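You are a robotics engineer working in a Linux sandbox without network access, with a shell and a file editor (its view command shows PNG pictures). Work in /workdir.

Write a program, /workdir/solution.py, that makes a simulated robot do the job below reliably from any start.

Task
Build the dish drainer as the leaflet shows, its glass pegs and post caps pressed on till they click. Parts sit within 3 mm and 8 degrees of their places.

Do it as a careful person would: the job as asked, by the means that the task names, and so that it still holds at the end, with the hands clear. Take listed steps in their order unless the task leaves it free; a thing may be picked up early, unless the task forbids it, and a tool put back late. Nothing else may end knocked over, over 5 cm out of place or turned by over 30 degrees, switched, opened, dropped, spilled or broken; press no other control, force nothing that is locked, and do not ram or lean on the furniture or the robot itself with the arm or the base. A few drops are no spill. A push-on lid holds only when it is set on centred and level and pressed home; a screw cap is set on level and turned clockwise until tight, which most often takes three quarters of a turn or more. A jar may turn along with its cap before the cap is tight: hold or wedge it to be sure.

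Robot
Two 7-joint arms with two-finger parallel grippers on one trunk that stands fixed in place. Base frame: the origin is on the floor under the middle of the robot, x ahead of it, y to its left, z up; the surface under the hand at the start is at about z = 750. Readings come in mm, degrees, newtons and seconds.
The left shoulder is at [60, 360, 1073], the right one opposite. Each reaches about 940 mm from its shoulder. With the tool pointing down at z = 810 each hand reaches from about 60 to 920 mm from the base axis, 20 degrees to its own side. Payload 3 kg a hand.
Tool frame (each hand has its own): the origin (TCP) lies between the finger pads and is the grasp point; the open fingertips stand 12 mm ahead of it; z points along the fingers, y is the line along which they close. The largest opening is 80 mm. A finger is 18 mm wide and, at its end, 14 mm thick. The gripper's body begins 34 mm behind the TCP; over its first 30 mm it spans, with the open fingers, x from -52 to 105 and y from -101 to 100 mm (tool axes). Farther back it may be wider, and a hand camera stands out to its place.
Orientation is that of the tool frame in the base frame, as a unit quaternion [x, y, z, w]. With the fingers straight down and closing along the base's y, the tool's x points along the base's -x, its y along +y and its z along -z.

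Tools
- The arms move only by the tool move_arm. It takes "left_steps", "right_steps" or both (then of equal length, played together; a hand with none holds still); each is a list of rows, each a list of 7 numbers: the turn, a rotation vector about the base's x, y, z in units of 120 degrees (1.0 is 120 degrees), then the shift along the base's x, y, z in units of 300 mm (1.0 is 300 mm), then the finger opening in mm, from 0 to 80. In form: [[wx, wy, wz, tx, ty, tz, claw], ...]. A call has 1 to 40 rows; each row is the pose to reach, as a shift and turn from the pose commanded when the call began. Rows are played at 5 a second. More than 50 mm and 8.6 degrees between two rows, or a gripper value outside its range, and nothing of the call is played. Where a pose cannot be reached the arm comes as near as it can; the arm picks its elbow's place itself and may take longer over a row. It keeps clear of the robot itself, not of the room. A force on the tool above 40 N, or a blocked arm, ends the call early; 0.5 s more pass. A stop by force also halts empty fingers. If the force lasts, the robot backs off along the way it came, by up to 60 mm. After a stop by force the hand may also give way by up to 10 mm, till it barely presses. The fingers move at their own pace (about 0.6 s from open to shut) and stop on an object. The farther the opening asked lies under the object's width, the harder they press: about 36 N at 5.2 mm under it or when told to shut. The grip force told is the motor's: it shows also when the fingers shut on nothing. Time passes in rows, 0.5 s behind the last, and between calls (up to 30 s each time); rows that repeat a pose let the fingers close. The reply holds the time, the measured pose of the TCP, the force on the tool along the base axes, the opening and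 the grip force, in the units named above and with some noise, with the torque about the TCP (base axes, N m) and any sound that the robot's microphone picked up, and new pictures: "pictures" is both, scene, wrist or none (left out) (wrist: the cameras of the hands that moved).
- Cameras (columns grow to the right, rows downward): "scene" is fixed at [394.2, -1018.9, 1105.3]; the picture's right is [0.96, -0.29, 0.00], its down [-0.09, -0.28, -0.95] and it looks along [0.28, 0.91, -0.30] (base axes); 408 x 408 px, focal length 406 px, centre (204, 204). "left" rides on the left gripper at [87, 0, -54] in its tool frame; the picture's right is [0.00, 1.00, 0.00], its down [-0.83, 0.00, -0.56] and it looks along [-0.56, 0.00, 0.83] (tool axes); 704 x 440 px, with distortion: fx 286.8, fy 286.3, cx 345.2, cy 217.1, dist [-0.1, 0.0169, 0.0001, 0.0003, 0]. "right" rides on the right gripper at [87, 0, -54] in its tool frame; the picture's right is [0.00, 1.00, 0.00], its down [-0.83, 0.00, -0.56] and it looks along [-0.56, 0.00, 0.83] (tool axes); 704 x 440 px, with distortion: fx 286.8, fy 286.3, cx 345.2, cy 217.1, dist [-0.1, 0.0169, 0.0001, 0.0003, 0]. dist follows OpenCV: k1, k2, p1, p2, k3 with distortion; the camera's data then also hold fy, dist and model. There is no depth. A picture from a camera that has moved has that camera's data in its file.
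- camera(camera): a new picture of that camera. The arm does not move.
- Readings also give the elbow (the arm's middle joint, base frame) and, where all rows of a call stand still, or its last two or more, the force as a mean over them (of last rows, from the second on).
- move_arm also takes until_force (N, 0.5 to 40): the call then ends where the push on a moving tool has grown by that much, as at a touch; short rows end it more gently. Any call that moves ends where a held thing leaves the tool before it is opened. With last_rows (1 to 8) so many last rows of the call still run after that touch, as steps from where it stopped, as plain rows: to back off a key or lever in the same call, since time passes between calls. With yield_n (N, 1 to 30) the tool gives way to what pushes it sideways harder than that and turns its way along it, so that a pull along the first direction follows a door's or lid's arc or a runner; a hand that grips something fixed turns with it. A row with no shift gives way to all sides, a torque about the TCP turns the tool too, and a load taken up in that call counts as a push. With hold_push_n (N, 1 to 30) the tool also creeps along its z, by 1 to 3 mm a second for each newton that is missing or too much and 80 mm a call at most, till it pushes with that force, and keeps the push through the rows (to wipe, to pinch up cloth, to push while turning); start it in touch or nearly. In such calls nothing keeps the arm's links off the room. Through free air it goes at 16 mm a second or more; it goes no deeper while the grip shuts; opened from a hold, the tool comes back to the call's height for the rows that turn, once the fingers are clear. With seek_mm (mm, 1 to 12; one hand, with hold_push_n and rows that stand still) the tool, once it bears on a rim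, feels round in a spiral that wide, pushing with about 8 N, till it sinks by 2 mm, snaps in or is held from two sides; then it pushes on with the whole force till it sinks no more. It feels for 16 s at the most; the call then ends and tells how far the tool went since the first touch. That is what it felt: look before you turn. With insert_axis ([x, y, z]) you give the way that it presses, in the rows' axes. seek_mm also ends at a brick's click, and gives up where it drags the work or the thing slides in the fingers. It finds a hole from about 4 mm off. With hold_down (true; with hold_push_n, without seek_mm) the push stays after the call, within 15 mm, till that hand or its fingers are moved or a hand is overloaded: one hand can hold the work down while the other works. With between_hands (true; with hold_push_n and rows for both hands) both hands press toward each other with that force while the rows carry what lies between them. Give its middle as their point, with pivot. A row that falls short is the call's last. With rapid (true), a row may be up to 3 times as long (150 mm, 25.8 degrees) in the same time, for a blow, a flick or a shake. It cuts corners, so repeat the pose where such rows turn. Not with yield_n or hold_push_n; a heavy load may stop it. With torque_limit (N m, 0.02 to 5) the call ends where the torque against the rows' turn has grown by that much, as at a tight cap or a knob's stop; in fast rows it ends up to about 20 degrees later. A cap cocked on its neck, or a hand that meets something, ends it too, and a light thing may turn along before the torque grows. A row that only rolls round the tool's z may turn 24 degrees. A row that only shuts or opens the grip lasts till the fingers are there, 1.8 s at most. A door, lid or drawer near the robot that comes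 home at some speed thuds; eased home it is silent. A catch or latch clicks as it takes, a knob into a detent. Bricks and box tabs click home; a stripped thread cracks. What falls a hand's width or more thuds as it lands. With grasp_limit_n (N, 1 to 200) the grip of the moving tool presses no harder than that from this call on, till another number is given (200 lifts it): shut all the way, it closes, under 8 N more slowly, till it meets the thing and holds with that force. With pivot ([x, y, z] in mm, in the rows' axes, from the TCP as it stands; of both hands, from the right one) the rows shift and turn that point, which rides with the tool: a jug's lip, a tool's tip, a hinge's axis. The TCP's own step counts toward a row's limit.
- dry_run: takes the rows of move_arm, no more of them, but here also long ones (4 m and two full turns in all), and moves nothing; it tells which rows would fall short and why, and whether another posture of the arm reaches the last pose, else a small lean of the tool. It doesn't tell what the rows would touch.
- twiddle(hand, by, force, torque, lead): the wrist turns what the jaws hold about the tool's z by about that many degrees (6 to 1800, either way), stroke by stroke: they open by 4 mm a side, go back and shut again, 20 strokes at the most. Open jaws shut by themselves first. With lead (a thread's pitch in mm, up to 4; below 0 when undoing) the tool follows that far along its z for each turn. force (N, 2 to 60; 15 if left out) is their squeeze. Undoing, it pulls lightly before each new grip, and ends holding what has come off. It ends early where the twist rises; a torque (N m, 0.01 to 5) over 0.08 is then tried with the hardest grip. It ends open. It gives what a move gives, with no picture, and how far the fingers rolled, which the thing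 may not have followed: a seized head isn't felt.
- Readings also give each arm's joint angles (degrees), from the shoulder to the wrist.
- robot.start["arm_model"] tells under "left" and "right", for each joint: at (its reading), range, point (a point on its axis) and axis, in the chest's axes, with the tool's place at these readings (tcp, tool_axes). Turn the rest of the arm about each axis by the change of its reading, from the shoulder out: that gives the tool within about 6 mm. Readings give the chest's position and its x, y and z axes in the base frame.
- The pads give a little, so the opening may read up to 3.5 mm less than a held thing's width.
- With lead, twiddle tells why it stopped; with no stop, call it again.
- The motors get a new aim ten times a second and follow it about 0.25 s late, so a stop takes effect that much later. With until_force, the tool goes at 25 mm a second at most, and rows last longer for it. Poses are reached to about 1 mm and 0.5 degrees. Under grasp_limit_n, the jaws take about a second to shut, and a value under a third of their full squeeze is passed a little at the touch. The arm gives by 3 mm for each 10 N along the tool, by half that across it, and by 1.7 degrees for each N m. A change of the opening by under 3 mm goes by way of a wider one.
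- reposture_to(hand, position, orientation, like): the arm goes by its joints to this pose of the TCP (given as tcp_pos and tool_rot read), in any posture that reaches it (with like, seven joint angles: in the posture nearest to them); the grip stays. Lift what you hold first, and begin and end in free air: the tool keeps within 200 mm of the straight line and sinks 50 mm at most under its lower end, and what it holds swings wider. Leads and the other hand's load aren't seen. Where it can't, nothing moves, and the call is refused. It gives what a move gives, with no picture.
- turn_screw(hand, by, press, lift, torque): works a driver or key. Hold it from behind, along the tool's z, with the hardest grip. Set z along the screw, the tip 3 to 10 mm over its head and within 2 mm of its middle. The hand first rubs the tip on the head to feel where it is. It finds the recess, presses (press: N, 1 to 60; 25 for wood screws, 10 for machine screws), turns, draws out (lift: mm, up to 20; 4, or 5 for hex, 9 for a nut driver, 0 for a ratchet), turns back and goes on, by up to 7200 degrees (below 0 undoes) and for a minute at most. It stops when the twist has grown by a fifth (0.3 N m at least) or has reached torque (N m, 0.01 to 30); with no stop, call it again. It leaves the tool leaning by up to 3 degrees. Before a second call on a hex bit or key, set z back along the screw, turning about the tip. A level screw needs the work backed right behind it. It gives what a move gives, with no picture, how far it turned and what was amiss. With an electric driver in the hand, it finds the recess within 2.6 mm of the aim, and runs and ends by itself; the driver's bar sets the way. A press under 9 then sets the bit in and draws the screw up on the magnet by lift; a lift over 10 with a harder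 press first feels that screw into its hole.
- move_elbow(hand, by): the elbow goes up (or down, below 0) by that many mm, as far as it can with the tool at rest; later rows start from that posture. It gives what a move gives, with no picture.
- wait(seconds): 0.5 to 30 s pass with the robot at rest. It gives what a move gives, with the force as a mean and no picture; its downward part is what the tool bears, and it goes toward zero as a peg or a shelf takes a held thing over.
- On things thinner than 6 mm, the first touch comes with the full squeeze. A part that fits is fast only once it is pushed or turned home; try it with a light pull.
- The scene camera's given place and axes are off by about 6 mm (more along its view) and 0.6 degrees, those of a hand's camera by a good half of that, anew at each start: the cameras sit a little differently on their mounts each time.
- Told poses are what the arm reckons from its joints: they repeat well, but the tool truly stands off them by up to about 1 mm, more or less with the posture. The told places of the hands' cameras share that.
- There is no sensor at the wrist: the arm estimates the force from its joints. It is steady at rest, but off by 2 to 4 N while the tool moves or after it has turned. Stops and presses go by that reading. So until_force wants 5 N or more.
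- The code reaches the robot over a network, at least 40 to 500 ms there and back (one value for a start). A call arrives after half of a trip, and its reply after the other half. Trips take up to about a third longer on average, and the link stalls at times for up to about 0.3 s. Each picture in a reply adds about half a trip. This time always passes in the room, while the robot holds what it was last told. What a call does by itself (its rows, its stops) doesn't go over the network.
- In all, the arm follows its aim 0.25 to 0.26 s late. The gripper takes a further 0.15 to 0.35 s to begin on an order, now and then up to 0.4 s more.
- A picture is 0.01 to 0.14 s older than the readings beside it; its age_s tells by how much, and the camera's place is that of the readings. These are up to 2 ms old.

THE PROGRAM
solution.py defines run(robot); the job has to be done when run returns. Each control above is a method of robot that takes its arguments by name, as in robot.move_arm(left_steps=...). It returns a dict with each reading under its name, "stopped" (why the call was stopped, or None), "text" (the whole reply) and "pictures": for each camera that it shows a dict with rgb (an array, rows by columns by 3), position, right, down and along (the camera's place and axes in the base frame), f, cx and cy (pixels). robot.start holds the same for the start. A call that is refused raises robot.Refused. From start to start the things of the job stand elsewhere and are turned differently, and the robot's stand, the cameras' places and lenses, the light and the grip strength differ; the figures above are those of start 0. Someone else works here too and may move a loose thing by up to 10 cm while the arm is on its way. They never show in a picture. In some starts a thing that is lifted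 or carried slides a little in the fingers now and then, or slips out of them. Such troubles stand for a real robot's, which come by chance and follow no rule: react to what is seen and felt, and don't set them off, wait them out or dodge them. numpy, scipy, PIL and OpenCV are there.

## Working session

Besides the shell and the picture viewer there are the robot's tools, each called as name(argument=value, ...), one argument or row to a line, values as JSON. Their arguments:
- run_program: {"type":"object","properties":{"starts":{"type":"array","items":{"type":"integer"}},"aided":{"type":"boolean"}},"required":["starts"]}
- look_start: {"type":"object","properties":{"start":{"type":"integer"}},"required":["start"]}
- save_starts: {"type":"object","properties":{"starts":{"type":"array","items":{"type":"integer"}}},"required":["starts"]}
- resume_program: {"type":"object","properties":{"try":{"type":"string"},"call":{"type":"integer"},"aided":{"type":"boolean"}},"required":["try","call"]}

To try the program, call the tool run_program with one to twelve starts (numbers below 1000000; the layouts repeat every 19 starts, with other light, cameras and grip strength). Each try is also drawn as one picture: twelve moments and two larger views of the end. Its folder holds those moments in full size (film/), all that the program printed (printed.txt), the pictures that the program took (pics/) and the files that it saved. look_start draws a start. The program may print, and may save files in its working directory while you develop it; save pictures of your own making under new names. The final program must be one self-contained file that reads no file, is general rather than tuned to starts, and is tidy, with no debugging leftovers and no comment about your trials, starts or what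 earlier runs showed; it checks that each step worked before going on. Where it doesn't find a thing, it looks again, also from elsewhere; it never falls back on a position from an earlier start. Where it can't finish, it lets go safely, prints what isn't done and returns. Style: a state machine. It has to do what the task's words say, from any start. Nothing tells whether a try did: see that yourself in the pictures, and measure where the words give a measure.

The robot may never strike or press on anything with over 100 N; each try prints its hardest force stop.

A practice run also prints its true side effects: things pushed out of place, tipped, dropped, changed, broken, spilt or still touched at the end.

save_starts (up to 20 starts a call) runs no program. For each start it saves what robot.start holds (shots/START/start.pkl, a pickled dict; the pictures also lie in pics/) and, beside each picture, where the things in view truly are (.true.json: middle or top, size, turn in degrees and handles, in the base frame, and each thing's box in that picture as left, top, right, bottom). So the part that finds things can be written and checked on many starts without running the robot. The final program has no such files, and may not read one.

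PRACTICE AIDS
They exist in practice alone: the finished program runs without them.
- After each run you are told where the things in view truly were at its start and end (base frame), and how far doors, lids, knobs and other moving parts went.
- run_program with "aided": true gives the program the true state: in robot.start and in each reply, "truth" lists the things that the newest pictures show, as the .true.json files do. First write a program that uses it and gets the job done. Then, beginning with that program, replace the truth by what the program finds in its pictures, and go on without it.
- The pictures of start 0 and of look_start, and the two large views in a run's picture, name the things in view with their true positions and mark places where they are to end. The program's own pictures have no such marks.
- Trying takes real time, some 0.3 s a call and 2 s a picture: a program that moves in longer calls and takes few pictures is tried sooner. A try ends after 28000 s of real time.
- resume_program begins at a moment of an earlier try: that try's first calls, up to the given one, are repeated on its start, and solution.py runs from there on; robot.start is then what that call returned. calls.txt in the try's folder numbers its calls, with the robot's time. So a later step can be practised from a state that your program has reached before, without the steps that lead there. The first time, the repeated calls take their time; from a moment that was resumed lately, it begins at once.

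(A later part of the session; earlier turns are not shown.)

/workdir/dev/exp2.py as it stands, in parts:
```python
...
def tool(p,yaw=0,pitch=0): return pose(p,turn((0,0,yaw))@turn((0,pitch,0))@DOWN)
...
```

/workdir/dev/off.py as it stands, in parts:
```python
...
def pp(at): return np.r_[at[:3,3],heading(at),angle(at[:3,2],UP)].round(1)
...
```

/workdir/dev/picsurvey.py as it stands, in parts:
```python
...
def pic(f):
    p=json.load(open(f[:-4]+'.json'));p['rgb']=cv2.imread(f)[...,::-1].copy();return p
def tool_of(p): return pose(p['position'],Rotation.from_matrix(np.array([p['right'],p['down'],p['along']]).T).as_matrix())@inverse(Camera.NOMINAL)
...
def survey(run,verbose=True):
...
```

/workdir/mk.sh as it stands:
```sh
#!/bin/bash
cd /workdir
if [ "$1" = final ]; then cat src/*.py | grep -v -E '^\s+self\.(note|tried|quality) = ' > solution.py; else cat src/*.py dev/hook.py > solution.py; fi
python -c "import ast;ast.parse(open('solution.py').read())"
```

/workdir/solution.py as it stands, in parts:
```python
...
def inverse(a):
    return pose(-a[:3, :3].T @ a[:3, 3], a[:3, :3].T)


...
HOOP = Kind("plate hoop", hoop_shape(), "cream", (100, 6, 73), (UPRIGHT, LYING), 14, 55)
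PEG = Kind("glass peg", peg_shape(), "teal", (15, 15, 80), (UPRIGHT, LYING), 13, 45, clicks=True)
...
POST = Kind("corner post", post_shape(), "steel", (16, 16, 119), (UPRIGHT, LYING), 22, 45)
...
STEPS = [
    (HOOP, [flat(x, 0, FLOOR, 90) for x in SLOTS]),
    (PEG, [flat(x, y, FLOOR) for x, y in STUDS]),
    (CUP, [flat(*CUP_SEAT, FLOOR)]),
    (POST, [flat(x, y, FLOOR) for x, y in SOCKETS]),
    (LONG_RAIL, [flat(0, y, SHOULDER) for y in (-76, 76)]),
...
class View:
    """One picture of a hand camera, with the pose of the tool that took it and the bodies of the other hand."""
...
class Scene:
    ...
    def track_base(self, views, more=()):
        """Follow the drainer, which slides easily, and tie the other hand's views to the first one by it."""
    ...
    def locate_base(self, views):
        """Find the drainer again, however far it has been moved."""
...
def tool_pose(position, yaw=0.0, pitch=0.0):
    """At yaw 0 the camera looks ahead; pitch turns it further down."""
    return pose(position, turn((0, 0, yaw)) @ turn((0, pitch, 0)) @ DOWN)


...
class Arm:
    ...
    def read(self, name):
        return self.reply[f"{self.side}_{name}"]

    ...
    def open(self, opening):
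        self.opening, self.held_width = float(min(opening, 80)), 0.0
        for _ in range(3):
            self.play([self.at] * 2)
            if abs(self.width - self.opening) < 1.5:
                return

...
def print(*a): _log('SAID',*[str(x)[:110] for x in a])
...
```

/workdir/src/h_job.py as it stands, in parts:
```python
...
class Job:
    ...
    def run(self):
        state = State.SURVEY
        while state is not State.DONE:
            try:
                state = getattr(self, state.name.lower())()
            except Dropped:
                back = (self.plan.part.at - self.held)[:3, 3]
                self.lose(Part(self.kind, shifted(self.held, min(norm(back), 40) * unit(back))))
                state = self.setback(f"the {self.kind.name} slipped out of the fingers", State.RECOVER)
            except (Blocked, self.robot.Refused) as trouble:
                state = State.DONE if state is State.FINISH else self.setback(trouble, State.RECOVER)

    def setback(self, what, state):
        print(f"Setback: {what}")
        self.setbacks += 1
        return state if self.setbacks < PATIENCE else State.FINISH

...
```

```bash
cd /workdir; for d in runs/028_*; do echo "${d#runs/028_start} rep$(grep -c reposture $d/calls.txt): $(grep SAID $d/log.txt | sed 's/SAID //; s/Setback: //; s/ out of the fingers//' | tr '\n' ';')"; done; echo; grep -v "^grasp\|^insert\|^verify\|^align" runs/028_start257/log.txt | tail -32 | cut -c1-190
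```

```text
232 rep1: the corner post slipped;the long rail slipped;The dish drainer is built.;
240 rep5: The dish drainer is built.;
247 rep0: the long rail slipped;the post cap slipped;The dish drainer is built.;
252 rep0: post cap: it has moved;a post cap is not where it was seen;The dish drainer is built.;
253 rep1: a post cap lies otherwise than it seemed;The dish drainer is built.;
254 rep3: a post cap has been moved;The dish drainer is built.;
255 rep0: a cutlery cup is not where it was seen;short rail: it has moved;a short rail is not where it was seen;The dish drainer is built.;
256 rep2: The dish drainer is built.;
257 rep4: the post cap slipped;no post cap is at hand;no post cap is at hand;no post cap is at hand;no post cap is at hand;Not done: fitting 1 x post cap.;
258 rep2: a cutlery cup has been moved;a cutlery cup has been moved;The dish drainer is built.;

inspect #74-75 t722 1s (0.80 [-3.9 3.1 -2.5 0.0 0.1 0.1])
choose  t780 0s  == long rail right 0.61 [604.1 -314.9 771.9] -> [647.1 -4.9 844.8] tilt 0 seat lean 0 0
inspect #82-83 t787 1s (0.83 [1.1 0.1 -0.3 -0.0 -0.0 -0.0])
choose  t843 0s  == short rail right 2.17 [541.2 -369.7 772.2] -> [774.2 -88.7 856.6] tilt 0 seat lean 0 0
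inspect #90-91 t851 1s (0.89 [-0.1 0.1 0.2 -0.0 0.0 -0.0])
choose  t907 0s  == short rail right 0.14 [621.3 -415.0 770.0] -> [511.0 -71.8 857.7] tilt 4 seat lean 4 0
inspect #98-99 t918 1s (0.89 [0.0 -0.1 0.3 -0.9 -0.1 0.1])
choose  t973 1s  == post cap right 2.81 [856.2 -350.5 758.2] -> [778.2 -12.3 871.3] tilt 0 seat lean 15 15
inspect #106-107 t983 1s (0.80 [1.0 -0.4 -1.1 0.0 0.0 0.0])
   ! right 1000.90 thud stopped in row 15 (right hand): the held thing left the tool; the commanded pose is now the measured one (809.00 -141.00 917.80) 0.00
SAID Setback: the post cap slipped out of the fingers
look_round #109-112 t1016 6s  ( cap (1008 -179 761) 90 0.77) missing (0 0 0 0 0 0 0) base (0.67 0.64 0.62 0.72) [-1.2 -0.3 -0.6 -0.2]
choose  t1016 3s  == post cap right 1.20 [809.4 -460.9 756.7] -> [516.0 4.6 870.8] tilt 0 seat lean 0 0
inspect #113-114 t1032 1s (0.71 [-0.7 1.1 0.4 0.0 0.0 9.0])
choose  t1066 3s  == post cap right 0.64 [556.5 -560.1 758.1] -> [769.1 -165.2 871.0] tilt 0 seat lean 0 0
inspect #118-119 t1078 1s (0.80 [0.5 0.8 -0.7 0.0 0.0 -9.5])
choose  t1109 2s  == post cap right 0.63 [524.3 -506.0 758.1] -> [506.0 -147.7 871.8] tilt 0 seat lean 0 0
inspect #123-124 t1121 1s (0.80 [0.3 -0.7 -0.8 0.0 0.0 10.8])
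SAID Setback: no post cap is at hand
search #129-144 t1265 21s  ( cap (1009 -179 760) 58 0.55) missing (0 0 0 0 0 0 0) base (0.65 0.64 0.58 0.63) [-0.4 0.3 -0.1 0.1]
SAID Setback: no post cap is at hand
search #145-160 t1368 21s  ( cap (1013 -178 757) 90 0.48) missing (0 0 0 0 0 0 0) base (0.62 0.65 0.59 0.62) [0.1 -0.1 -0.0 -0.0]
SAID Setback: no post cap is at hand
search #161-176 t1465 22s  ( cap (1009 -179 760) 90 0.54) missing (0 0 0 0 0 0 0) base (0.64 0.64 0.58 0.61) [-0.1 0.1 0.0 0.0]
SAID Setback: no post cap is at hand
   ! right 1492.80 snap stopped in row 7 (right hand): the force on the tool changed by as much as was asked; the commanded pose now lies on the row's lin (506.40 -147.90 898.50) 0.00
press_cap #177-177 t1494 1s (0.79 [-0.4 0.3 -0.6 -0.5 0.3 -0.0] [0.3 -0.2 -1.5] 2) base (0.63) [0.2 -0.2 -0.3 -0.0]
   ! left 1515.10 snap stopped in row 6 (left hand): the force on the tool changed by as much as was asked; the commanded pose now lies on the row's line (515.20 4.90 898.60) 0.00
press_cap #178-178 t1517 1s (0.76 [-0.3 0.9 -0.5 -0.3 -0.5 0.0] [0.4 0.3 -0.6] 1) base (0.65) [0.6 -0.7 -0.9 -0.1]
   ! right 1537.80 snap stopped in row 7 (right hand): the force on the tool changed by as much as was asked; the commanded pose now lies on the row's lin (769.90 -164.30 898.40) 0.00
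press_cap #179-179 t1540 1s (0.72 [-0.0 -0.5 -1.1 -0.2 0.1 0.0] [0.2 0.2 -2.2] 0) base (0.62) [-0.6 1.1 1.3 0.0]
SAID Not done: fitting 1 x post cap.
```

```bash
cd /workdir/dev; export OMP_NUM_THREADS=1; python - <<'E'
from picsurvey import *
sc,cams,vs=survey('027_start240',False);sc.loose=[p for p in sc.loose if p.kind in(HOOP,POST,PEG)]
def V(n):p=pic(f'../runs/027_start240/pics/{n}_left.png');return View(cams['left'],p,tool_of(p),5)
b=sc.base;v=V(174);print(sc.track_base([v],[(HOOP.shape,v.tool@inverse(tool_pose((0,0,58))))]),pp(sc.base),sc.quality)
sc.base=b;sc.fitted=[(HOOP,s) for s in dict(STEPS)[HOOP][:4]];print(sc.locate_base([V(n) for n in(272,274,276,279)]),pp(sc.base))
E
cd ..; ./mk.sh final && python dev/lint.py; awk 'length>120' solution.py; grep -n -i "open(\"\|open('\|pickle\|truth\|trial run\|start [0-9]\|debug\|inject" solution.py; grep -n "print(" solution.py | cut -c1-110; head -22 solution.py
```

```text
True [667.3 128.5 750.1 -90.5   0.1] [np.float64(0.8687823943154137)]
True [667.8 129.3 750.  -90.4   0. ]
unused []
undefined {'trouble'}
1002:def footprint(shape, at, margin):
1384:        open_ground &= (self.ground < TABLE + 500) & ~footprint(*self.leaflet[0], 0)
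1387:            open_ground &= ~footprint(BASE, self.base, 3)
2403:        print(f"Setback: {what}")
2583:            print("The drainer's base was not found.")
2624:        print(f"A {self.sought.name} was not found.")
2884:        print(f"Not done: {', '.join(undone)}." if undone else "The dish drainer is built.")
import copy
import itertools
from contextlib import suppress
from dataclasses import dataclass, replace
from enum import Enum, auto
from functools import cache, cached_property

import cv2
import numpy as np
from scipy import ndimage
from scipy.optimize import linear_sum_assignment
from scipy.spatial.transform import Rotation

# ---------------------------------------------------------------- poses (4 x 4, mm, degrees)

UP = np.array([0.0, 0.0, 1.0])


def dot(u, v):
    return np.einsum("...i,...i", u, v)
```

```bash
cd /workdir; python - <<'E'
f='src/a_geometry.py';s=open(f).read()
open(f,'w').write('''"""Builds the dish drainer in the leaflet's order: hoops, pegs, cup, posts, long rails, short rails, caps.

Models of the parts are fitted to the pictures of the hand cameras, a planner picks arm and grip from a height map of
the table, and a state machine (Job, at the end) moves each part, checks its seat and listens for the clicks.
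"""
'''+s)
E
./mk.sh final && python dev/lint.py; awk 'length>120' solution.py; python -c "import solution; print(solution.run)"; cp -r src dev/src_029
```

```text
unused []
undefined {'trouble'}
<function run at 0x7f2ff81eee80>
```

run_program(
  starts=[260,261,262,263,264,265,266,267,268,269],
)

```text
start 260: the program ran to its end; ended at 1183 s after 659 calls; force stops 0; side effects: none; picture: runs/029_start260/film.png
truly, at the start (base frame, mm): drainer base middle [649.0, -4.0, 766.0], turned -91.0 degrees; plate hoop middle [506.0, 231.0, 795.0], turned 5.0 degrees; plate hoop middle [551.0, 235.0, 795.0], turned 5.0 degrees; plate hoop middle [596.0, 238.0, 795.0], turned 5.0 degrees; plate hoop middle [641.0, 242.0, 795.0], turned 5.0 degrees; plate hoop middle [686.0, 246.0, 795.0], turned 5.0 degrees; cutlery cup middle [477.0, 88.0, 794.0], turned 27.0 degrees; corner post middle [496.0, 337.0, 817.0], turned 95.0 degrees; corner post middle [548.0, 341.0, 817.0], turned 95.0 degrees; corner post middle [600.0, 345.0, 817.0], turned 95.0 degrees; corner post middle [651.0, 349.0, 817.0], turned 95.0 degrees; long rail middle [553.0, -198.0, 772.0], turned -3.0 degrees; short rail middle [526.0, -317.0, 772.0], turned -93.0 degrees; long rail middle [590.0, -262.0, 772.0], turned -3.0 degrees; short rail middle [493.0, -421.0, 761.0], turned 62.0 degrees; glass peg middle [703.0, 353.0, 798.0], turned 95.0 degrees
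truly, at the end (base frame, mm): drainer base middle [649.0, -4.0, 766.0], turned -91.0 degrees; plate hoop middle [647.0, -42.0, 797.0], turned 89.0 degrees; plate hoop middle [648.0, -9.0, 797.0], turned -91.0 degrees; plate hoop middle [649.0, 24.0, 797.0], turned 89.0 degrees; plate hoop middle [651.0, 57.0, 797.0], turned -91.0 degrees; plate hoop middle [651.0, 90.0, 797.0], turned -91.0 degrees; cutlery cup middle [672.0, -93.0, 804.0], turned -3.0 degrees; corner post middle [576.0, 130.0, 819.0], turned 59.0 degrees; corner post middle [728.0, 126.0, 819.0], turned 60.0 degrees; corner post middle [569.0, -134.0, 819.0], turned 142.0 degrees; corner post middle [722.0, -138.0, 819.0], turned 179.0 degrees; long rail middle [725.0, -7.0, 851.0], turned 89.0 degrees; short rail middle [646.0, -136.0, 863.0], turned 88.0 degrees; long rail middle [573.0, -2.0, 851.0], turned 88.0 degrees; short rail middle [652.0, 127.0, 863.0], turned -92.0 degrees; glass peg middle [606.0, -109.0, 800.0], turned -77.0 degrees
Setback: the cutlery cup stopped 8 mm above its seat
Setback: the short rail slipped out of the fingers
The dish drainer is built.

start 261: the program ran to its end; ended at 1489 s after 718 calls; force stops 0; side effects: none; picture: runs/029_start261/film.png
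truly, at the start (base frame, mm): drainer base middle [636.0, 5.0, 766.0], turned 90.0 degrees; plate hoop middle [535.0, 238.0, 795.0], turned 0.0 degrees; plate hoop middle [580.0, 238.0, 795.0], turned 0.0 degrees; plate hoop middle [625.0, 238.0, 795.0], turned 0.0 degrees; plate hoop middle [670.0, 238.0, 795.0], turned 0.0 degrees; plate hoop middle [715.0, 238.0, 795.0], turned 0.0 degrees; cutlery cup middle [570.0, 474.0, 794.0], turned -31.0 degrees; corner post middle [533.0, 344.0, 817.0], turned 90.0 degrees; corner post middle [585.0, 344.0, 817.0], turned 90.0 degrees; corner post middle [637.0, 344.0, 817.0], turned 90.0 degrees; corner post middle [689.0, 344.0, 817.0], turned 90.0 degrees; long rail middle [636.0, -200.0, 772.0], turned -2.0 degrees; short rail middle [615.0, -304.0, 772.0], turned -82.0 degrees; long rail middle [634.0, -252.0, 772.0], turned -2.0 degrees; short rail middle [577.0, -458.0, 760.0], turned 22.0 degrees; glass peg middle [741.0, 343.0, 798.0], turned 90.0 degrees
truly, at the end (base frame, mm): drainer base middle [637.0, 5.0, 766.0], turned 89.0 degrees; plate hoop middle [637.0, -23.0, 797.0], turned 89.0 degrees; plate hoop middle [637.0, 10.0, 797.0], turned 89.0 degrees; plate hoop middle [636.0, -55.0, 797.0], turned 89.0 degrees; plate hoop middle [636.0, -89.0, 797.0], turned 89.0 degrees; plate hoop middle [638.0, 43.0, 797.0], turned -91.0 degrees; cutlery cup middle [612.0, 93.0, 804.0], turned 107.0 degrees; corner post middle [559.0, -126.0, 819.0], turned 29.0 degrees; corner post middle [714.0, 137.0, 819.0], turned 30.0 degrees; corner post middle [563.0, 138.0, 819.0], turned 30.0 degrees; corner post middle [711.0, -128.0, 819.0], turned -65.0 degrees; long rail middle [561.0, 6.0, 851.0], turned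 90.0 degrees; short rail middle [635.0, -127.0, 863.0], turned -91.0 degrees; long rail middle [713.0, 4.0, 851.0], turned 90.0 degrees; short rail middle [639.0, 137.0, 863.0], turned 89.0 degrees; glass peg middle [678.0, 76.0, 800.0], turned 31.0 degrees
Setback: post cap: it has moved
Setback: a post cap is not where it was seen
Setback: the corner post slipped out of the fingers
Setback: the short rail slipped out of the fingers
Setback: the post cap slipped out of the fingers
The dish drainer is built.

start 262: the program ran to its end; ended at 1422 s after 768 calls; force stops 0; side effects: none; picture: runs/029_start262/film.png
truly, at the start (base frame, mm): drainer base middle [676.0, -11.0, 766.0], turned -94.0 degrees; plate hoop middle [537.0, 256.0, 795.0], turned -5.0 degrees; plate hoop middle [582.0, 252.0, 795.0], turned -5.0 degrees; plate hoop middle [627.0, 249.0, 795.0], turned -5.0 degrees; plate hoop middle [672.0, 245.0, 795.0], turned -5.0 degrees; plate hoop middle [716.0, 242.0, 795.0], turned -5.0 degrees; cutlery cup middle [787.0, 269.0, 802.0], turned 90.0 degrees; corner post middle [544.0, 362.0, 817.0], turned 85.0 degrees; corner post middle [595.0, 358.0, 817.0], turned 85.0 degrees; corner post middle [647.0, 353.0, 817.0], turned 85.0 degrees; corner post middle [699.0, 349.0, 817.0], turned 85.0 degrees; long rail middle [586.0, -232.0, 772.0], turned 7.0 degrees; short rail middle [665.0, -389.0, 770.0], turned 66.0 degrees; long rail middle [640.0, -288.0, 772.0], turned 0.0 degrees; short rail middle [526.0, -475.0, 766.0], turned -3.0 degrees; glass peg middle [751.0, 345.0, 798.0], turned 85.0 degrees
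truly, at the end (base frame, mm): drainer base middle [676.0, -11.0, 766.0], turned -94.0 degrees; plate hoop middle [682.0, 83.0, 797.0], turned -94.0 degrees; plate hoop middle [680.0, 50.0, 797.0], turned 86.0 degrees; plate hoop middle [678.0, 17.0, 797.0], turned 86.0 degrees; plate hoop middle [676.0, -16.0, 797.0], turned -94.0 degrees; plate hoop middle [673.0, -49.0, 797.0], turned -94.0 degrees; cutlery cup middle [696.0, -101.0, 804.0], turned 67.0 degrees; corner post middle [610.0, 126.0, 819.0], turned 55.0 degrees; corner post middle [761.0, 115.0, 819.0], turned 132.0 degrees; corner post middle [590.0, -137.0, 819.0], turned 132.0 degrees; corner post middle [742.0, -148.0, 819.0], turned -169.0 degrees; long rail middle [751.0, -17.0, 851.0], turned 86.0 degrees; short rail middle [685.0, 120.0, 863.0], turned -94.0 degrees; long rail middle [600.0, -5.0, 851.0], turned 86.0 degrees; short rail middle [666.0, -144.0, 863.0], turned -94.0 degrees; glass peg middle [631.0, -80.0, 800.0], turned 42.0 degrees
Setback: the plate hoop slipped out of the fingers
Setback: a plate hoop is not where it was seen
Setback: the long rail slipped out of the fingers
Setback: the short rail slipped out of the fingers
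The dish drainer is built.

start 263: the program ran to its end; ended at 1304 s after 583 calls; force stops 0; side effects: none; picture: runs/029_start263/film.png
truly, at the start (base frame, mm): drainer base middle [698.0, 86.0, 766.0], turned -168.0 degrees; plate hoop middle [527.0, 297.0, 795.0], turned 0.0 degrees; plate hoop middle [572.0, 297.0, 795.0], turned 0.0 degrees; plate hoop middle [617.0, 297.0, 795.0], turned 0.0 degrees; plate hoop middle [662.0, 297.0, 795.0], turned 0.0 degrees; plate hoop middle [707.0, 297.0, 795.0], turned 0.0 degrees; cutlery cup middle [796.0, 287.0, 802.0], turned -143.0 degrees; corner post middle [525.0, 403.0, 817.0], turned 90.0 degrees; corner post middle [577.0, 403.0, 817.0], turned 90.0 degrees; corner post middle [629.0, 403.0, 817.0], turned 90.0 degrees; corner post middle [681.0, 403.0, 817.0], turned 90.0 degrees; long rail middle [655.0, -161.0, 772.0], turned 0.0 degrees; short rail middle [498.0, -277.0, 764.0], turned -177.0 degrees; long rail middle [723.0, -212.0, 772.0], turned 173.0 degrees; short rail middle [563.0, -383.0, 762.0], turned -2.0 degrees; glass peg middle [733.0, 403.0, 798.0], turned 90.0 degrees
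truly, at the end (base frame, mm): drainer base middle [698.0, 87.0, 766.0], turned -168.0 degrees; plate hoop middle [661.0, 78.0, 797.0], turned -168.0 degrees; plate hoop middle [693.0, 85.0, 797.0], turned -168.0 degrees; plate hoop middle [725.0, 92.0, 797.0], turned -168.0 degrees; plate hoop middle [758.0, 99.0, 797.0], turned -168.0 degrees; plate hoop middle [790.0, 107.0, 797.0], turned -168.0 degrees; cutlery cup middle [618.0, 43.0, 804.0], turned 144.0 degrees; corner post middle [553.0, 134.0, 819.0], turned 56.0 degrees; corner post middle [584.0, -15.0, 819.0], turned 132.0 degrees; corner post middle [842.0, 40.0, 819.0], turned -138.0 degrees; corner post middle [811.0, 189.0, 819.0], turned 56.0 degrees; long rail middle [683.0, 162.0, 851.0], turned -168.0 degrees; short rail middle [827.0, 115.0, 863.0], turned -168.0 degrees; long rail middle [714.0, 14.0, 851.0], turned -168.0 degrees; short rail middle [568.0, 59.0, 863.0], turned 12.0 degrees; glass peg middle [619.0, 111.0, 800.0], turned -108.0 degrees
Setback: post cap: it has moved
The dish drainer is built.

start 264: the program ran to its end; ended at 1317 s after 678 calls; force stops 1, the hardest at 40 N; side effects: none; picture: runs/029_start264/film.png
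truly, at the start (base frame, mm): drainer base middle [534.0, -5.0, 766.0], turned 1.0 degrees; plate hoop middle [385.0, 256.0, 795.0], turned 1.0 degrees; plate hoop middle [430.0, 257.0, 795.0], turned 1.0 degrees; plate hoop middle [475.0, 258.0, 795.0], turned 1.0 degrees; plate hoop middle [520.0, 259.0, 795.0], turned 1.0 degrees; plate hoop middle [565.0, 260.0, 795.0], turned 1.0 degrees; cutlery cup middle [671.0, 170.0, 794.0], turned 87.0 degrees; corner post middle [380.0, 362.0, 817.0], turned 91.0 degrees; corner post middle [432.0, 363.0, 817.0], turned 91.0 degrees; corner post middle [484.0, 364.0, 817.0], turned 91.0 degrees; corner post middle [536.0, 366.0, 817.0], turned 91.0 degrees; long rail middle [524.0, -170.0, 756.0], turned -178.0 degrees; short rail middle [435.0, -434.0, 756.0], turned -99.0 degrees; long rail middle [555.0, -261.0, 772.0], turned 0.0 degrees; short rail middle [390.0, -331.0, 772.0], turned 102.0 degrees; glass peg middle [588.0, 367.0, 798.0], turned 91.0 degrees
truly, at the end (base frame, mm): drainer base middle [534.0, -6.0, 766.0], turned 1.0 degrees; plate hoop middle [440.0, -8.0, 797.0], turned -179.0 degrees; plate hoop middle [473.0, -7.0, 797.0], turned -179.0 degrees; plate hoop middle [506.0, -7.0, 797.0], turned -179.0 degrees; plate hoop middle [539.0, -6.0, 797.0], turned -179.0 degrees; plate hoop middle [572.0, -5.0, 797.0], turned -179.0 degrees; cutlery cup middle [621.0, 22.0, 804.0], turned 167.0 degrees; corner post middle [401.0, 68.0, 819.0], turned 140.0 degrees; corner post middle [667.0, -79.0, 819.0], turned 91.0 degrees; corner post middle [665.0, 73.0, 819.0], turned 152.0 degrees; corner post middle [403.0, -83.0, 819.0], turned 151.0 degrees; long rail middle [533.0, 71.0, 851.0],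 turned 1.0 degrees; short rail middle [666.0, -3.0, 863.0], turned 1.0 degrees; long rail middle [535.0, -81.0, 851.0], turned 1.0 degrees; short rail middle [401.0, -7.0, 863.0], turned -179.0 degrees; glass peg middle [607.0, -45.0, 800.0], turned 29.0 degrees
Setback: the cutlery cup slipped out of the fingers
Setback: stopped in row 5 (left hand): the force on the tool passed its limit at 40 N (the readings are from after the stop); the commanded pose is now the measured one
Setback: the corner post slipped out of the fingers
The dish drainer is built.

start 265: the program ran to its end; ended at 1265 s after 706 calls; force stops 0; side effects: none; picture: runs/029_start265/film.png
truly, at the start (base frame, mm): drainer base middle [627.0, 143.0, 766.0], turned -90.0 degrees; plate hoop middle [479.0, 382.0, 795.0], turned -1.0 degrees; plate hoop middle [524.0, 382.0, 795.0], turned -1.0 degrees; plate hoop middle [569.0, 381.0, 795.0], turned -1.0 degrees; plate hoop middle [614.0, 381.0, 795.0], turned -1.0 degrees; plate hoop middle [659.0, 380.0, 795.0], turned -1.0 degrees; cutlery cup middle [471.0, 141.0, 794.0], turned 143.0 degrees; corner post middle [478.0, 488.0, 817.0], turned 89.0 degrees; corner post middle [530.0, 488.0, 817.0], turned 89.0 degrees; corner post middle [582.0, 487.0, 817.0], turned 89.0 degrees; corner post middle [634.0, 487.0, 817.0], turned 89.0 degrees; long rail middle [598.0, -57.0, 772.0], turned -4.0 degrees; short rail middle [531.0, -163.0, 772.0], turned -94.0 degrees; long rail middle [595.0, -109.0, 772.0], turned -4.0 degrees; short rail middle [590.0, -313.0, 764.0], turned -170.0 degrees; glass peg middle [686.0, 486.0, 798.0], turned 89.0 degrees
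truly, at the end (base frame, mm): drainer base middle [626.0, 144.0, 766.0], turned -90.0 degrees; plate hoop middle [627.0, 106.0, 797.0], turned -90.0 degrees; plate hoop middle [626.0, 237.0, 797.0], turned -90.0 degrees; plate hoop middle [627.0, 205.0, 797.0], turned -90.0 degrees; plate hoop middle [626.0, 171.0, 797.0], turned -90.0 degrees; plate hoop middle [626.0, 139.0, 797.0], turned -90.0 degrees; cutlery cup middle [652.0, 56.0, 804.0], turned 122.0 degrees; corner post middle [550.0, 276.0, 819.0], turned 60.0 degrees; corner post middle [703.0, 12.0, 819.0], turned -165.0 degrees; corner post middle [702.0, 275.0, 819.0], turned 60.0 degrees; corner post middle [550.0, 12.0, 819.0], turned 134.0 degrees; long rail middle [551.0, 143.0, 851.0], turned 90.0 degrees; short rail middle [627.0, 276.0, 863.0], turned 90.0 degrees; long rail middle [702.0, 144.0, 851.0], turned -90.0 degrees; short rail middle [626.0, 12.0, 863.0], turned 90.0 degrees; glass peg middle [586.0, 37.0, 800.0], turned 136.0 degrees
Setback: one end of the long rail missed its post
Setback: one end of the long rail missed its post
Setback: one end of the long rail missed its post
Setback: one end of the long rail missed its post
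Setback: the long rail does not go in
The dish drainer is built.

start 266: the program ran to its end; ended at 1360 s after 712 calls; force stops 0; side effects: none; picture: runs/029_start266/film.png
truly, at the start (base frame, mm): drainer base middle [669.0, -48.0, 766.0], turned 180.0 degrees; plate hoop middle [527.0, 197.0, 795.0], turned 0.0 degrees; plate hoop middle [572.0, 197.0, 795.0], turned 0.0 degrees; plate hoop middle [617.0, 197.0, 795.0], turned 0.0 degrees; plate hoop middle [662.0, 197.0, 795.0], turned 0.0 degrees; plate hoop middle [707.0, 197.0, 795.0], turned 0.0 degrees; cutlery cup middle [797.0, 248.0, 802.0], turned -2.0 degrees; corner post middle [525.0, 303.0, 817.0], turned 90.0 degrees; corner post middle [577.0, 303.0, 817.0], turned 90.0 degrees; corner post middle [629.0, 303.0, 817.0], turned 90.0 degrees; corner post middle [681.0, 303.0, 817.0], turned 90.0 degrees; long rail middle [654.0, -223.0, 761.0], turned 164.0 degrees; short rail middle [586.0, -381.0, 772.0], turned -91.0 degrees; long rail middle [646.0, -323.0, 772.0], turned -1.0 degrees; short rail middle [569.0, -520.0, 756.0], turned 122.0 degrees; glass peg middle [733.0, 303.0, 798.0], turned 90.0 degrees
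truly, at the end (base frame, mm): drainer base middle [669.0, -44.0, 766.0], turned 180.0 degrees; plate hoop middle [631.0, -43.0, 797.0], turned -1.0 degrees; plate hoop middle [697.0, -43.0, 797.0], turned 0.0 degrees; plate hoop middle [763.0, -44.0, 797.0], turned 0.0 degrees; plate hoop middle [664.0, -43.0, 797.0], turned 0.0 degrees; plate hoop middle [730.0, -43.0, 797.0], turned 0.0 degrees; cutlery cup middle [582.0, -68.0, 804.0], turned -120.0 degrees; corner post middle [801.0, -120.0, 819.0], turned 11.0 degrees; corner post middle [537.0, -118.0, 819.0], turned 123.0 degrees; corner post middle [538.0, 34.0, 819.0], turned 122.0 degrees; corner post middle [802.0, 31.0, 819.0], turned -180.0 degrees; long rail middle [669.0, -120.0, 851.0], turned 180.0 degrees; short rail middle [537.0, -43.0, 863.0], turned -1.0 degrees; long rail middle [670.0, 32.0, 851.0], turned -1.0 degrees; short rail middle [801.0, -44.0, 863.0], turned 180.0 degrees; glass peg middle [564.0, -3.0, 800.0], turned -90.0 degrees
Setback: the cutlery cup slipped out of the fingers
Setback: the post cap slipped out of the fingers
The dish drainer is built.

start 267: the program ran to its end; ended at 1241 s after 631 calls; force stops 0; side effects: none; picture: runs/029_start267/film.png
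truly, at the start (base frame, mm): drainer base middle [633.0, 56.0, 766.0], turned -165.0 degrees; plate hoop middle [477.0, 297.0, 795.0], turned 0.0 degrees; plate hoop middle [522.0, 297.0, 795.0], turned 0.0 degrees; plate hoop middle [567.0, 297.0, 795.0], turned 0.0 degrees; plate hoop middle [612.0, 297.0, 795.0], turned 0.0 degrees; plate hoop middle [657.0, 297.0, 795.0], turned 0.0 degrees; cutlery cup middle [798.0, 345.0, 794.0], turned -76.0 degrees; corner post middle [475.0, 403.0, 817.0], turned 90.0 degrees; corner post middle [527.0, 403.0, 817.0], turned 90.0 degrees; corner post middle [579.0, 403.0, 817.0], turned 90.0 degrees; corner post middle [631.0, 403.0, 817.0], turned 90.0 degrees; long rail middle [424.0, -162.0, 756.0], turned 91.0 degrees; short rail middle [540.0, -275.0, 772.0], turned -91.0 degrees; long rail middle [601.0, -218.0, 772.0], turned -1.0 degrees; short rail middle [488.0, -377.0, 756.0], turned 80.0 degrees; glass peg middle [683.0, 403.0, 798.0], turned 90.0 degrees
truly, at the end (base frame, mm): drainer base middle [632.0, 57.0, 766.0], turned -165.0 degrees; plate hoop middle [596.0, 47.0, 797.0], turned -166.0 degrees; plate hoop middle [628.0, 55.0, 797.0], turned -165.0 degrees; plate hoop middle [660.0, 63.0, 797.0], turned -166.0 degrees; plate hoop middle [724.0, 80.0, 797.0], turned -165.0 degrees; plate hoop middle [691.0, 72.0, 797.0], turned -165.0 degrees; cutlery cup middle [554.0, 10.0, 804.0], turned 103.0 degrees; corner post middle [524.0, -50.0, 819.0], turned 60.0 degrees; corner post middle [741.0, 163.0, 819.0], turned 150.0 degrees; corner post middle [486.0, 97.0, 819.0], turned 134.0 degrees; corner post middle [780.0, 16.0, 819.0], turned 179.0 degrees; long rail middle [613.0, 131.0, 851.0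], turned -165.0 degrees; short rail middle [505.0, 23.0, 863.0], turned 15.0 degrees; long rail middle [652.0, -16.0, 851.0], turned 14.0 degrees; short rail middle [760.0, 89.0, 863.0], turned -165.0 degrees; glass peg middle [553.0, 78.0, 800.0], turned -30.0 degrees
The dish drainer is built.

start 268: the program ran to its end; ended at 1160 s after 640 calls; force stops 0; side effects: none; picture: runs/029_start268/film.png
truly, at the start (base frame, mm): drainer base middle [661.0, -20.0, 766.0], turned 14.0 degrees; plate hoop middle [542.0, 241.0, 795.0], turned -2.0 degrees; plate hoop middle [587.0, 239.0, 795.0], turned -2.0 degrees; plate hoop middle [632.0, 237.0, 795.0], turned -2.0 degrees; plate hoop middle [677.0, 236.0, 795.0], turned -2.0 degrees; plate hoop middle [722.0, 234.0, 795.0], turned -2.0 degrees; cutlery cup middle [589.0, 438.0, 794.0], turned 158.0 degrees; corner post middle [543.0, 347.0, 817.0], turned 88.0 degrees; corner post middle [595.0, 345.0, 817.0], turned 88.0 degrees; corner post middle [647.0, 343.0, 817.0], turned 88.0 degrees; corner post middle [699.0, 341.0, 817.0], turned 88.0 degrees; long rail middle [655.0, -211.0, 772.0], turned 0.0 degrees; short rail middle [595.0, -321.0, 772.0], turned -90.0 degrees; long rail middle [655.0, -263.0, 772.0], turned 0.0 degrees; short rail middle [536.0, -444.0, 761.0], turned 132.0 degrees; glass peg middle [751.0, 339.0, 798.0], turned 88.0 degrees
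truly, at the end (base frame, mm): drainer base middle [661.0, -20.0, 766.0], turned 14.0 degrees; plate hoop middle [602.0, -34.0, 797.0], turned -166.0 degrees; plate hoop middle [634.0, -27.0, 797.0], turned -167.0 degrees; plate hoop middle [570.0, -42.0, 797.0], turned -167.0 degrees; plate hoop middle [666.0, -18.0, 797.0], turned -166.0 degrees; plate hoop middle [698.0, -11.0, 797.0], turned -166.0 degrees; cutlery cup middle [741.0, 26.0, 804.0], turned 106.0 degrees; corner post middle [512.0, 22.0, 820.0], turned 30.0 degrees; corner post middle [551.0, -125.0, 820.0], turned 164.0 degrees; corner post middle [764.0, 82.0, 842.0], turned 159.0 degrees; corner post middle [807.0, -63.0, 819.0], turned -166.0 degrees; long rail middle [678.0, -94.0, 851.0], turned 14.0 degrees; short rail middle [531.0, -50.0, 875.0], turned 18.0 degrees; long rail middle [637.0, 52.0, 863.0], turned 14.0 degrees; short rail middle [786.0, 10.0, 877.0], turned -165.0 degrees; glass peg middle [741.0, -42.0, 800.0], turned 104.0 degrees
Setback: the long rail slipped out of the fingers
Setback: the post cap stopped 3 mm above its seat
Setback: the right hand met something
Setback: the post cap stopped 6 mm above its seat
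Setback: the post cap stopped 3 mm above its seat
Setback: the post cap does not go in
Setback: row 1 steps farther than a row can; nothing moved
Setback: the right arm fell short
Setback: the way of the post cap is not free
Setback: the right arm fell short
Setback: the right arm fell short
Setback: the right arm fell short
Not done: fitting 2 x post cap, pressing 2 x till it clicks.

start 269: the program ran to its end; ended at 1283 s after 710 calls; force stops 0; side effects: none; picture: runs/029_start269/film.png
truly, at the start (base frame, mm): drainer base middle [692.0, 0.0, 766.0], turned -170.0 degrees; plate hoop middle [546.0, 235.0, 795.0], turned 4.0 degrees; plate hoop middle [591.0, 237.0, 795.0], turned 4.0 degrees; plate hoop middle [636.0, 240.0, 795.0], turned 4.0 degrees; plate hoop middle [681.0, 243.0, 795.0], turned 4.0 degrees; plate hoop middle [726.0, 246.0, 795.0], turned 4.0 degrees; cutlery cup middle [642.0, 458.0, 794.0], turned -90.0 degrees; corner post middle [537.0, 340.0, 817.0], turned 94.0 degrees; corner post middle [589.0, 343.0, 817.0], turned 94.0 degrees; corner post middle [641.0, 347.0, 817.0], turned 94.0 degrees; corner post middle [693.0, 350.0, 817.0], turned 94.0 degrees; long rail middle [655.0, -211.0, 772.0], turned 0.0 degrees; short rail middle [546.0, -428.0, 756.0], turned -102.0 degrees; long rail middle [655.0, -263.0, 772.0], turned 0.0 degrees; short rail middle [580.0, -310.0, 772.0], turned 92.0 degrees; glass peg middle [745.0, 353.0, 798.0], turned 94.0 degrees
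truly, at the end (base frame, mm): drainer base middle [691.0, 1.0, 766.0], turned -170.0 degrees; plate hoop middle [719.0, 6.0, 797.0], turned 10.0 degrees; plate hoop middle [751.0, 12.0, 797.0], turned 10.0 degrees; plate hoop middle [686.0, 0.0, 797.0], turned -170.0 degrees; plate hoop middle [654.0, -5.0, 797.0], turned -170.0 degrees; plate hoop middle [784.0, 17.0, 797.0], turned -170.0 degrees; cutlery cup middle [609.0, -39.0, 804.0], turned -159.0 degrees; corner post middle [548.0, 53.0, 819.0], turned 55.0 degrees; corner post middle [574.0, -96.0, 819.0], turned 130.0 degrees; corner post middle [808.0, 99.0, 819.0], turned -147.0 degrees; corner post middle [834.0, -51.0, 819.0], turned -50.0 degrees; long rail middle [705.0, -74.0, 851.0], turned 10.0 degrees; short rail middle [821.0, 23.0, 863.0], turned 10.0 degrees; long rail middle [679.0, 76.0, 851.0], turned -170.0 degrees; short rail middle [561.0, -22.0, 863.0], turned -170.0 degrees; glass peg middle [614.0, 28.0, 800.0], turned -111.0 degrees
Setback: cutlery cup: it has moved
Setback: a cutlery cup is not where it was seen
Setback: the corner post slipped out of the fingers
Setback: the short rail does not sit in its place
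The dish drainer is built.
```

```bash
cd /workdir; ls; wc solution.py; md5sum solution.py; ls runs | tail -12; tail -40 runs/029_start268/printed.txt
```

```text
__pycache__
build.py
dev
mk.sh
pics
runs
shots
solution.py
src
start0
view
  2904  17769 146292 solution.py
ffd85ec1b77fc1a3853b33a5d0a402b4  solution.py
028_start257
028_start258
029_start260
029_start261
029_start262
029_start263
029_start264
029_start265
029_start266
029_start267
029_start268
029_start269
Setback: the long rail slipped out of the fingers
Setback: the post cap stopped 3 mm above its seat
Setback: the right hand met something
Setback: the post cap stopped 6 mm above its seat
Setback: the post cap stopped 3 mm above its seat
Setback: the post cap does not go in
Setback: row 1 steps farther than a row can; nothing moved
Setback: the right arm fell short
Setback: the way of the post cap is not free
Setback: the right arm fell short
Setback: the right arm fell short
Setback: the right arm fell short
Not done: fitting 2 x post cap, pressing 2 x till it clicks.
```

View /workdir/runs/029_start268/film.png

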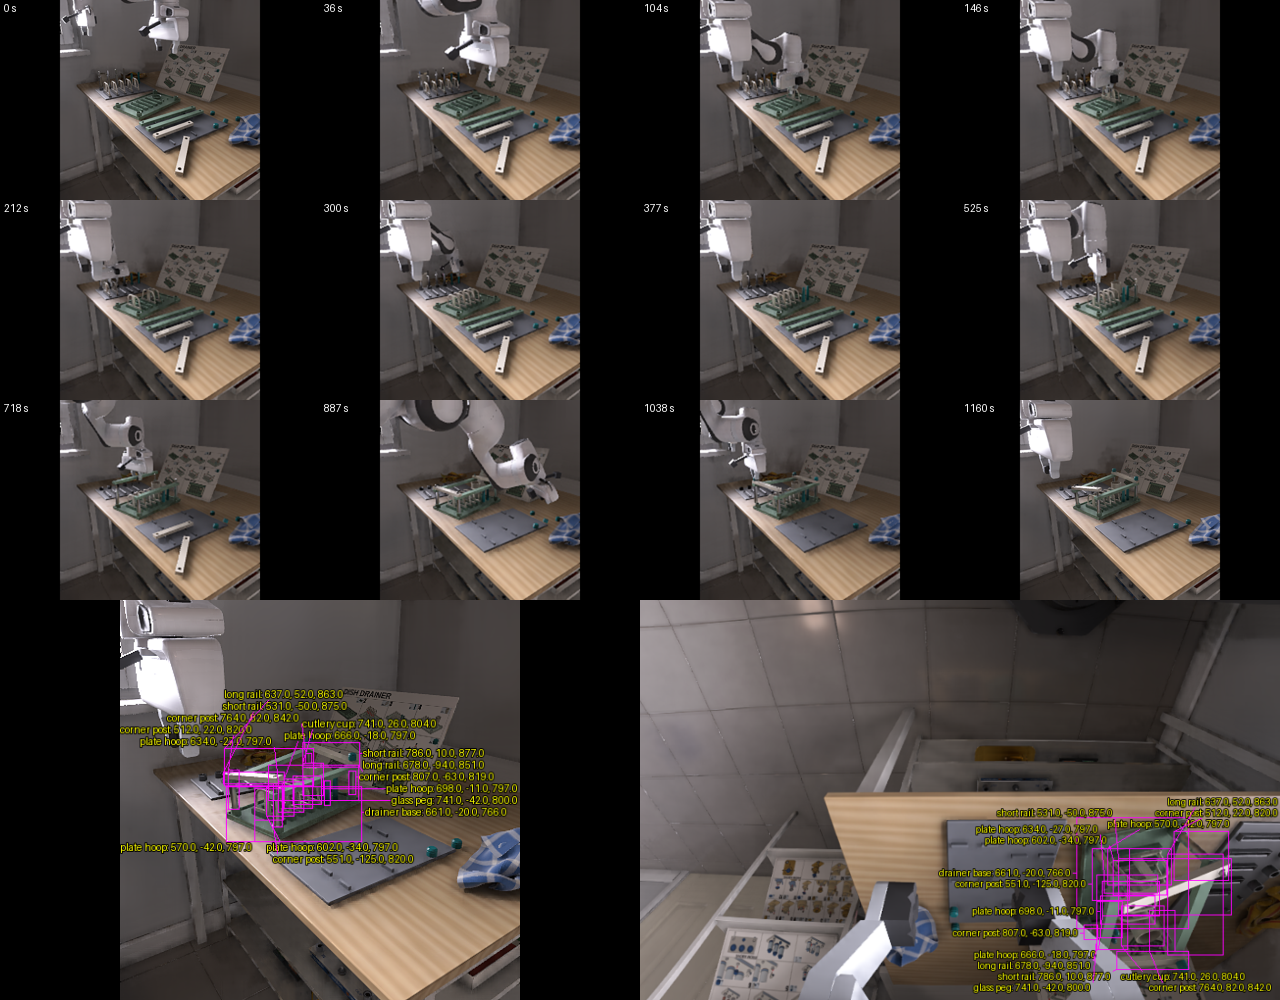

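```bash
cd /workdir; ls runs/029_start269; ls -la --time-style=full-iso solution.py runs/029_start260 | head -20; for s in 260 261 262 263 264 265 266 267 268 269; do echo "== $s"; cat runs/029_start$s/printed.txt | sort | uniq -c; done; grep -nE "open\(|pickle|imwrite|truth|np\.load|np\.save" solution.py; python3 -m py_compile solution.py && echo ok
```

```text
calls.txt
film
film.png
pics
printed.txt
solution.py
-rw-r--r-- 1 agent agent 146292 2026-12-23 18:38:18.350474038 +0000 solution.py

runs/029_start260:
total 1488
drwxr-xr-x   4 agent agent    4096 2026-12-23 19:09:43.650542944 +0000 .
drwxr-xr-x 176 agent agent    4096 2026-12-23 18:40:41.510479271 +0000 ..
-rw-r--r--   1 agent agent   13835 1970-01-01 00:00:00.000000000 +0000 calls.txt
drwxr-xr-x   2 agent agent    4096 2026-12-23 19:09:43.394542935 +0000 film
-rw-r--r--   1 agent agent 1331195 1970-01-01 00:00:00.000000000 +0000 film.png
drwxr-xr-x   2 agent agent   12288 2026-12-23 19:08:28.097368178 +0000 pics
-rw-r--r--   1 agent agent     131 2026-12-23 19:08:39.718620415 +0000 printed.txt
-rw-r--r--   1 agent agent  146292 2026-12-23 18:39:29.092946100 +0000 solution.py
== 260
      1 Setback: the cutlery cup stopped 8 mm above its seat
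      1 Setback: the short rail slipped out of the fingers
      1 The dish drainer is built.
== 261
      1 Setback: a post cap is not where it was seen
      1 Setback: post cap: it has moved
      1 Setback: the corner post slipped out of the fingers
      1 Setback: the post cap slipped out of the fingers
      1 Setback: the short rail slipped out of the fingers
      1 The dish drainer is built.
== 262
      1 Setback: a plate hoop is not where it was seen
      1 Setback: the long rail slipped out of the fingers
      1 Setback: the plate hoop slipped out of the fingers
      1 Setback: the short rail slipped out of the fingers
      1 The dish drainer is built.
== 263
      1 Setback: post cap: it has moved
      1 The dish drainer is built.
== 264
      1 Setback: stopped in row 5 (left hand): the force on the tool passed its limit at 40 N (the readings are from after the stop); the commanded pose is now the measured one
      1 Setback: the corner post slipped out of the fingers
      1 Setback: the cutlery cup slipped out of the fingers
      1 The dish drainer is built.
== 265
      4 Setback: one end of the long rail missed its post
      1 Setback: the long rail does not go in
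      1 The dish drainer is built.
== 266
      1 Setback: the cutlery cup slipped out of the fingers
      1 Setback: the post cap slipped out of the fingers
      1 The dish drainer is built.
== 267
      1 The dish drainer is built.
== 268
      1 Not done: fitting 2 x post cap, pressing 2 x till it clicks.
      1 Setback: row 1 steps farther than a row can; nothing moved
      1 Setback: the long rail slipped out of the fingers
      1 Setback: the post cap does not go in
      2 Setback: the post cap stopped 3 mm above its seat
      1 Setback: the post cap stopped 6 mm above its seat
      4 Setback: the right arm fell short
      1 Setback: the right hand met something
      1 Setback: the way of the post cap is not free
== 269
      1 Setback: a cutlery cup is not where it was seen
      1 Setback: cutlery cup: it has moved
      1 Setback: the corner post slipped out of the fingers
      1 Setback: the short rail does not sit in its place
      1 The dish drainer is built.
1777:    def open(self, opening):
2683:        arm.open(plan.opening)
2688:        arm.open(plan.opening)
2698:        arm.open(plan.opening)
2729:        self.arm.open(self.plan.opening)
2811:        arm.open(self.plan.width + 8)
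2895:            self.arm.open(self.plan.opening)
ok
```

View /workdir/runs/029_start269/film.png

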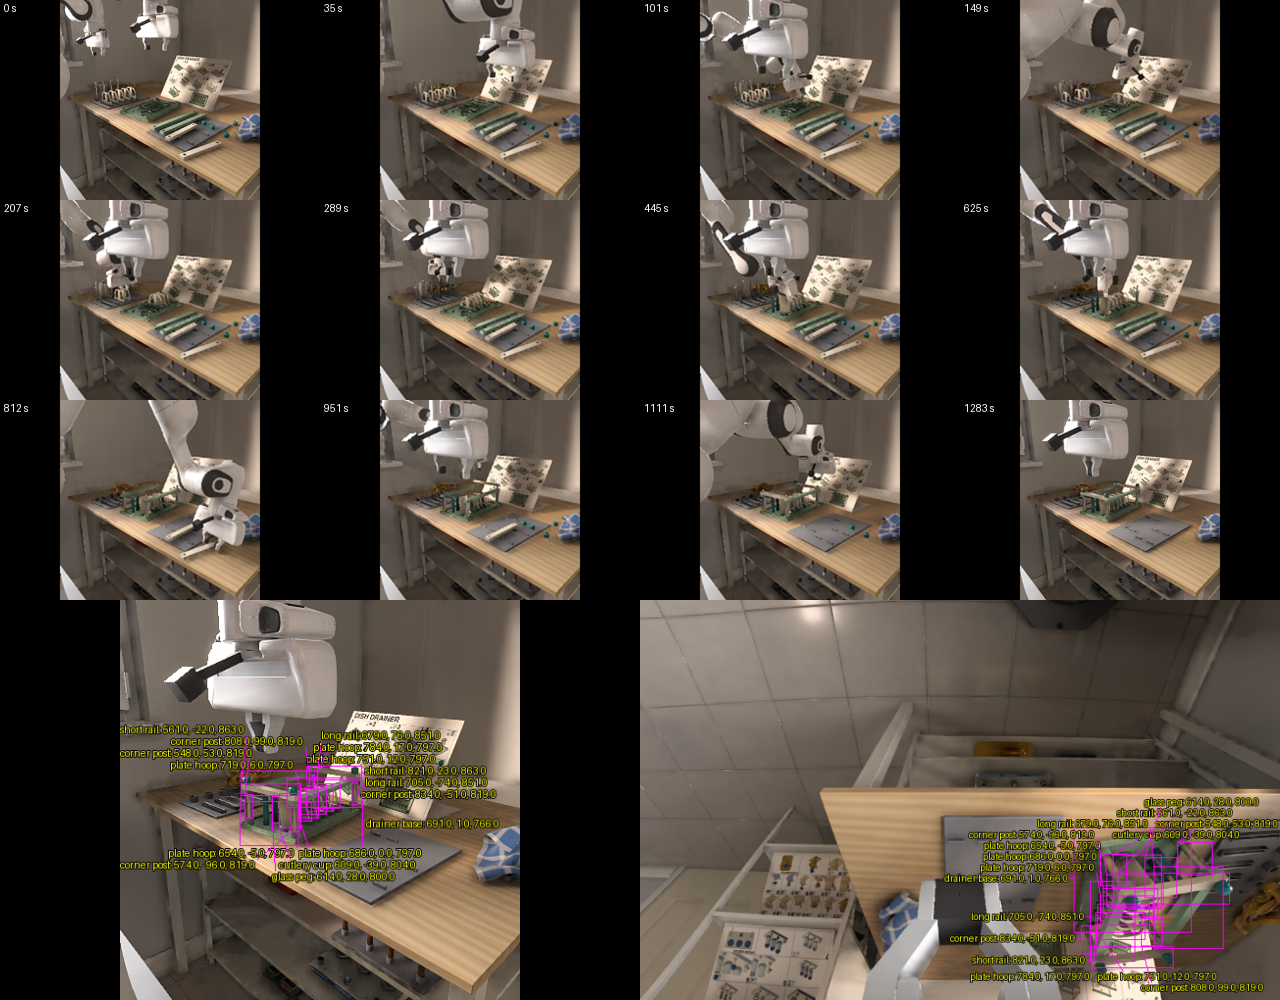

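```bash
cd /workdir; for s in 260 261 262 263 264 265 266 267 268 269; do cmp solution.py runs/029_start$s/solution.py && echo "$s same"; done; cat runs/029_start26?/printed.txt | grep -c "slipped out"
```

```text
260 same
261 same
262 same
263 same
264 same
265 same
266 same
267 same
268 same
269 same
13
```

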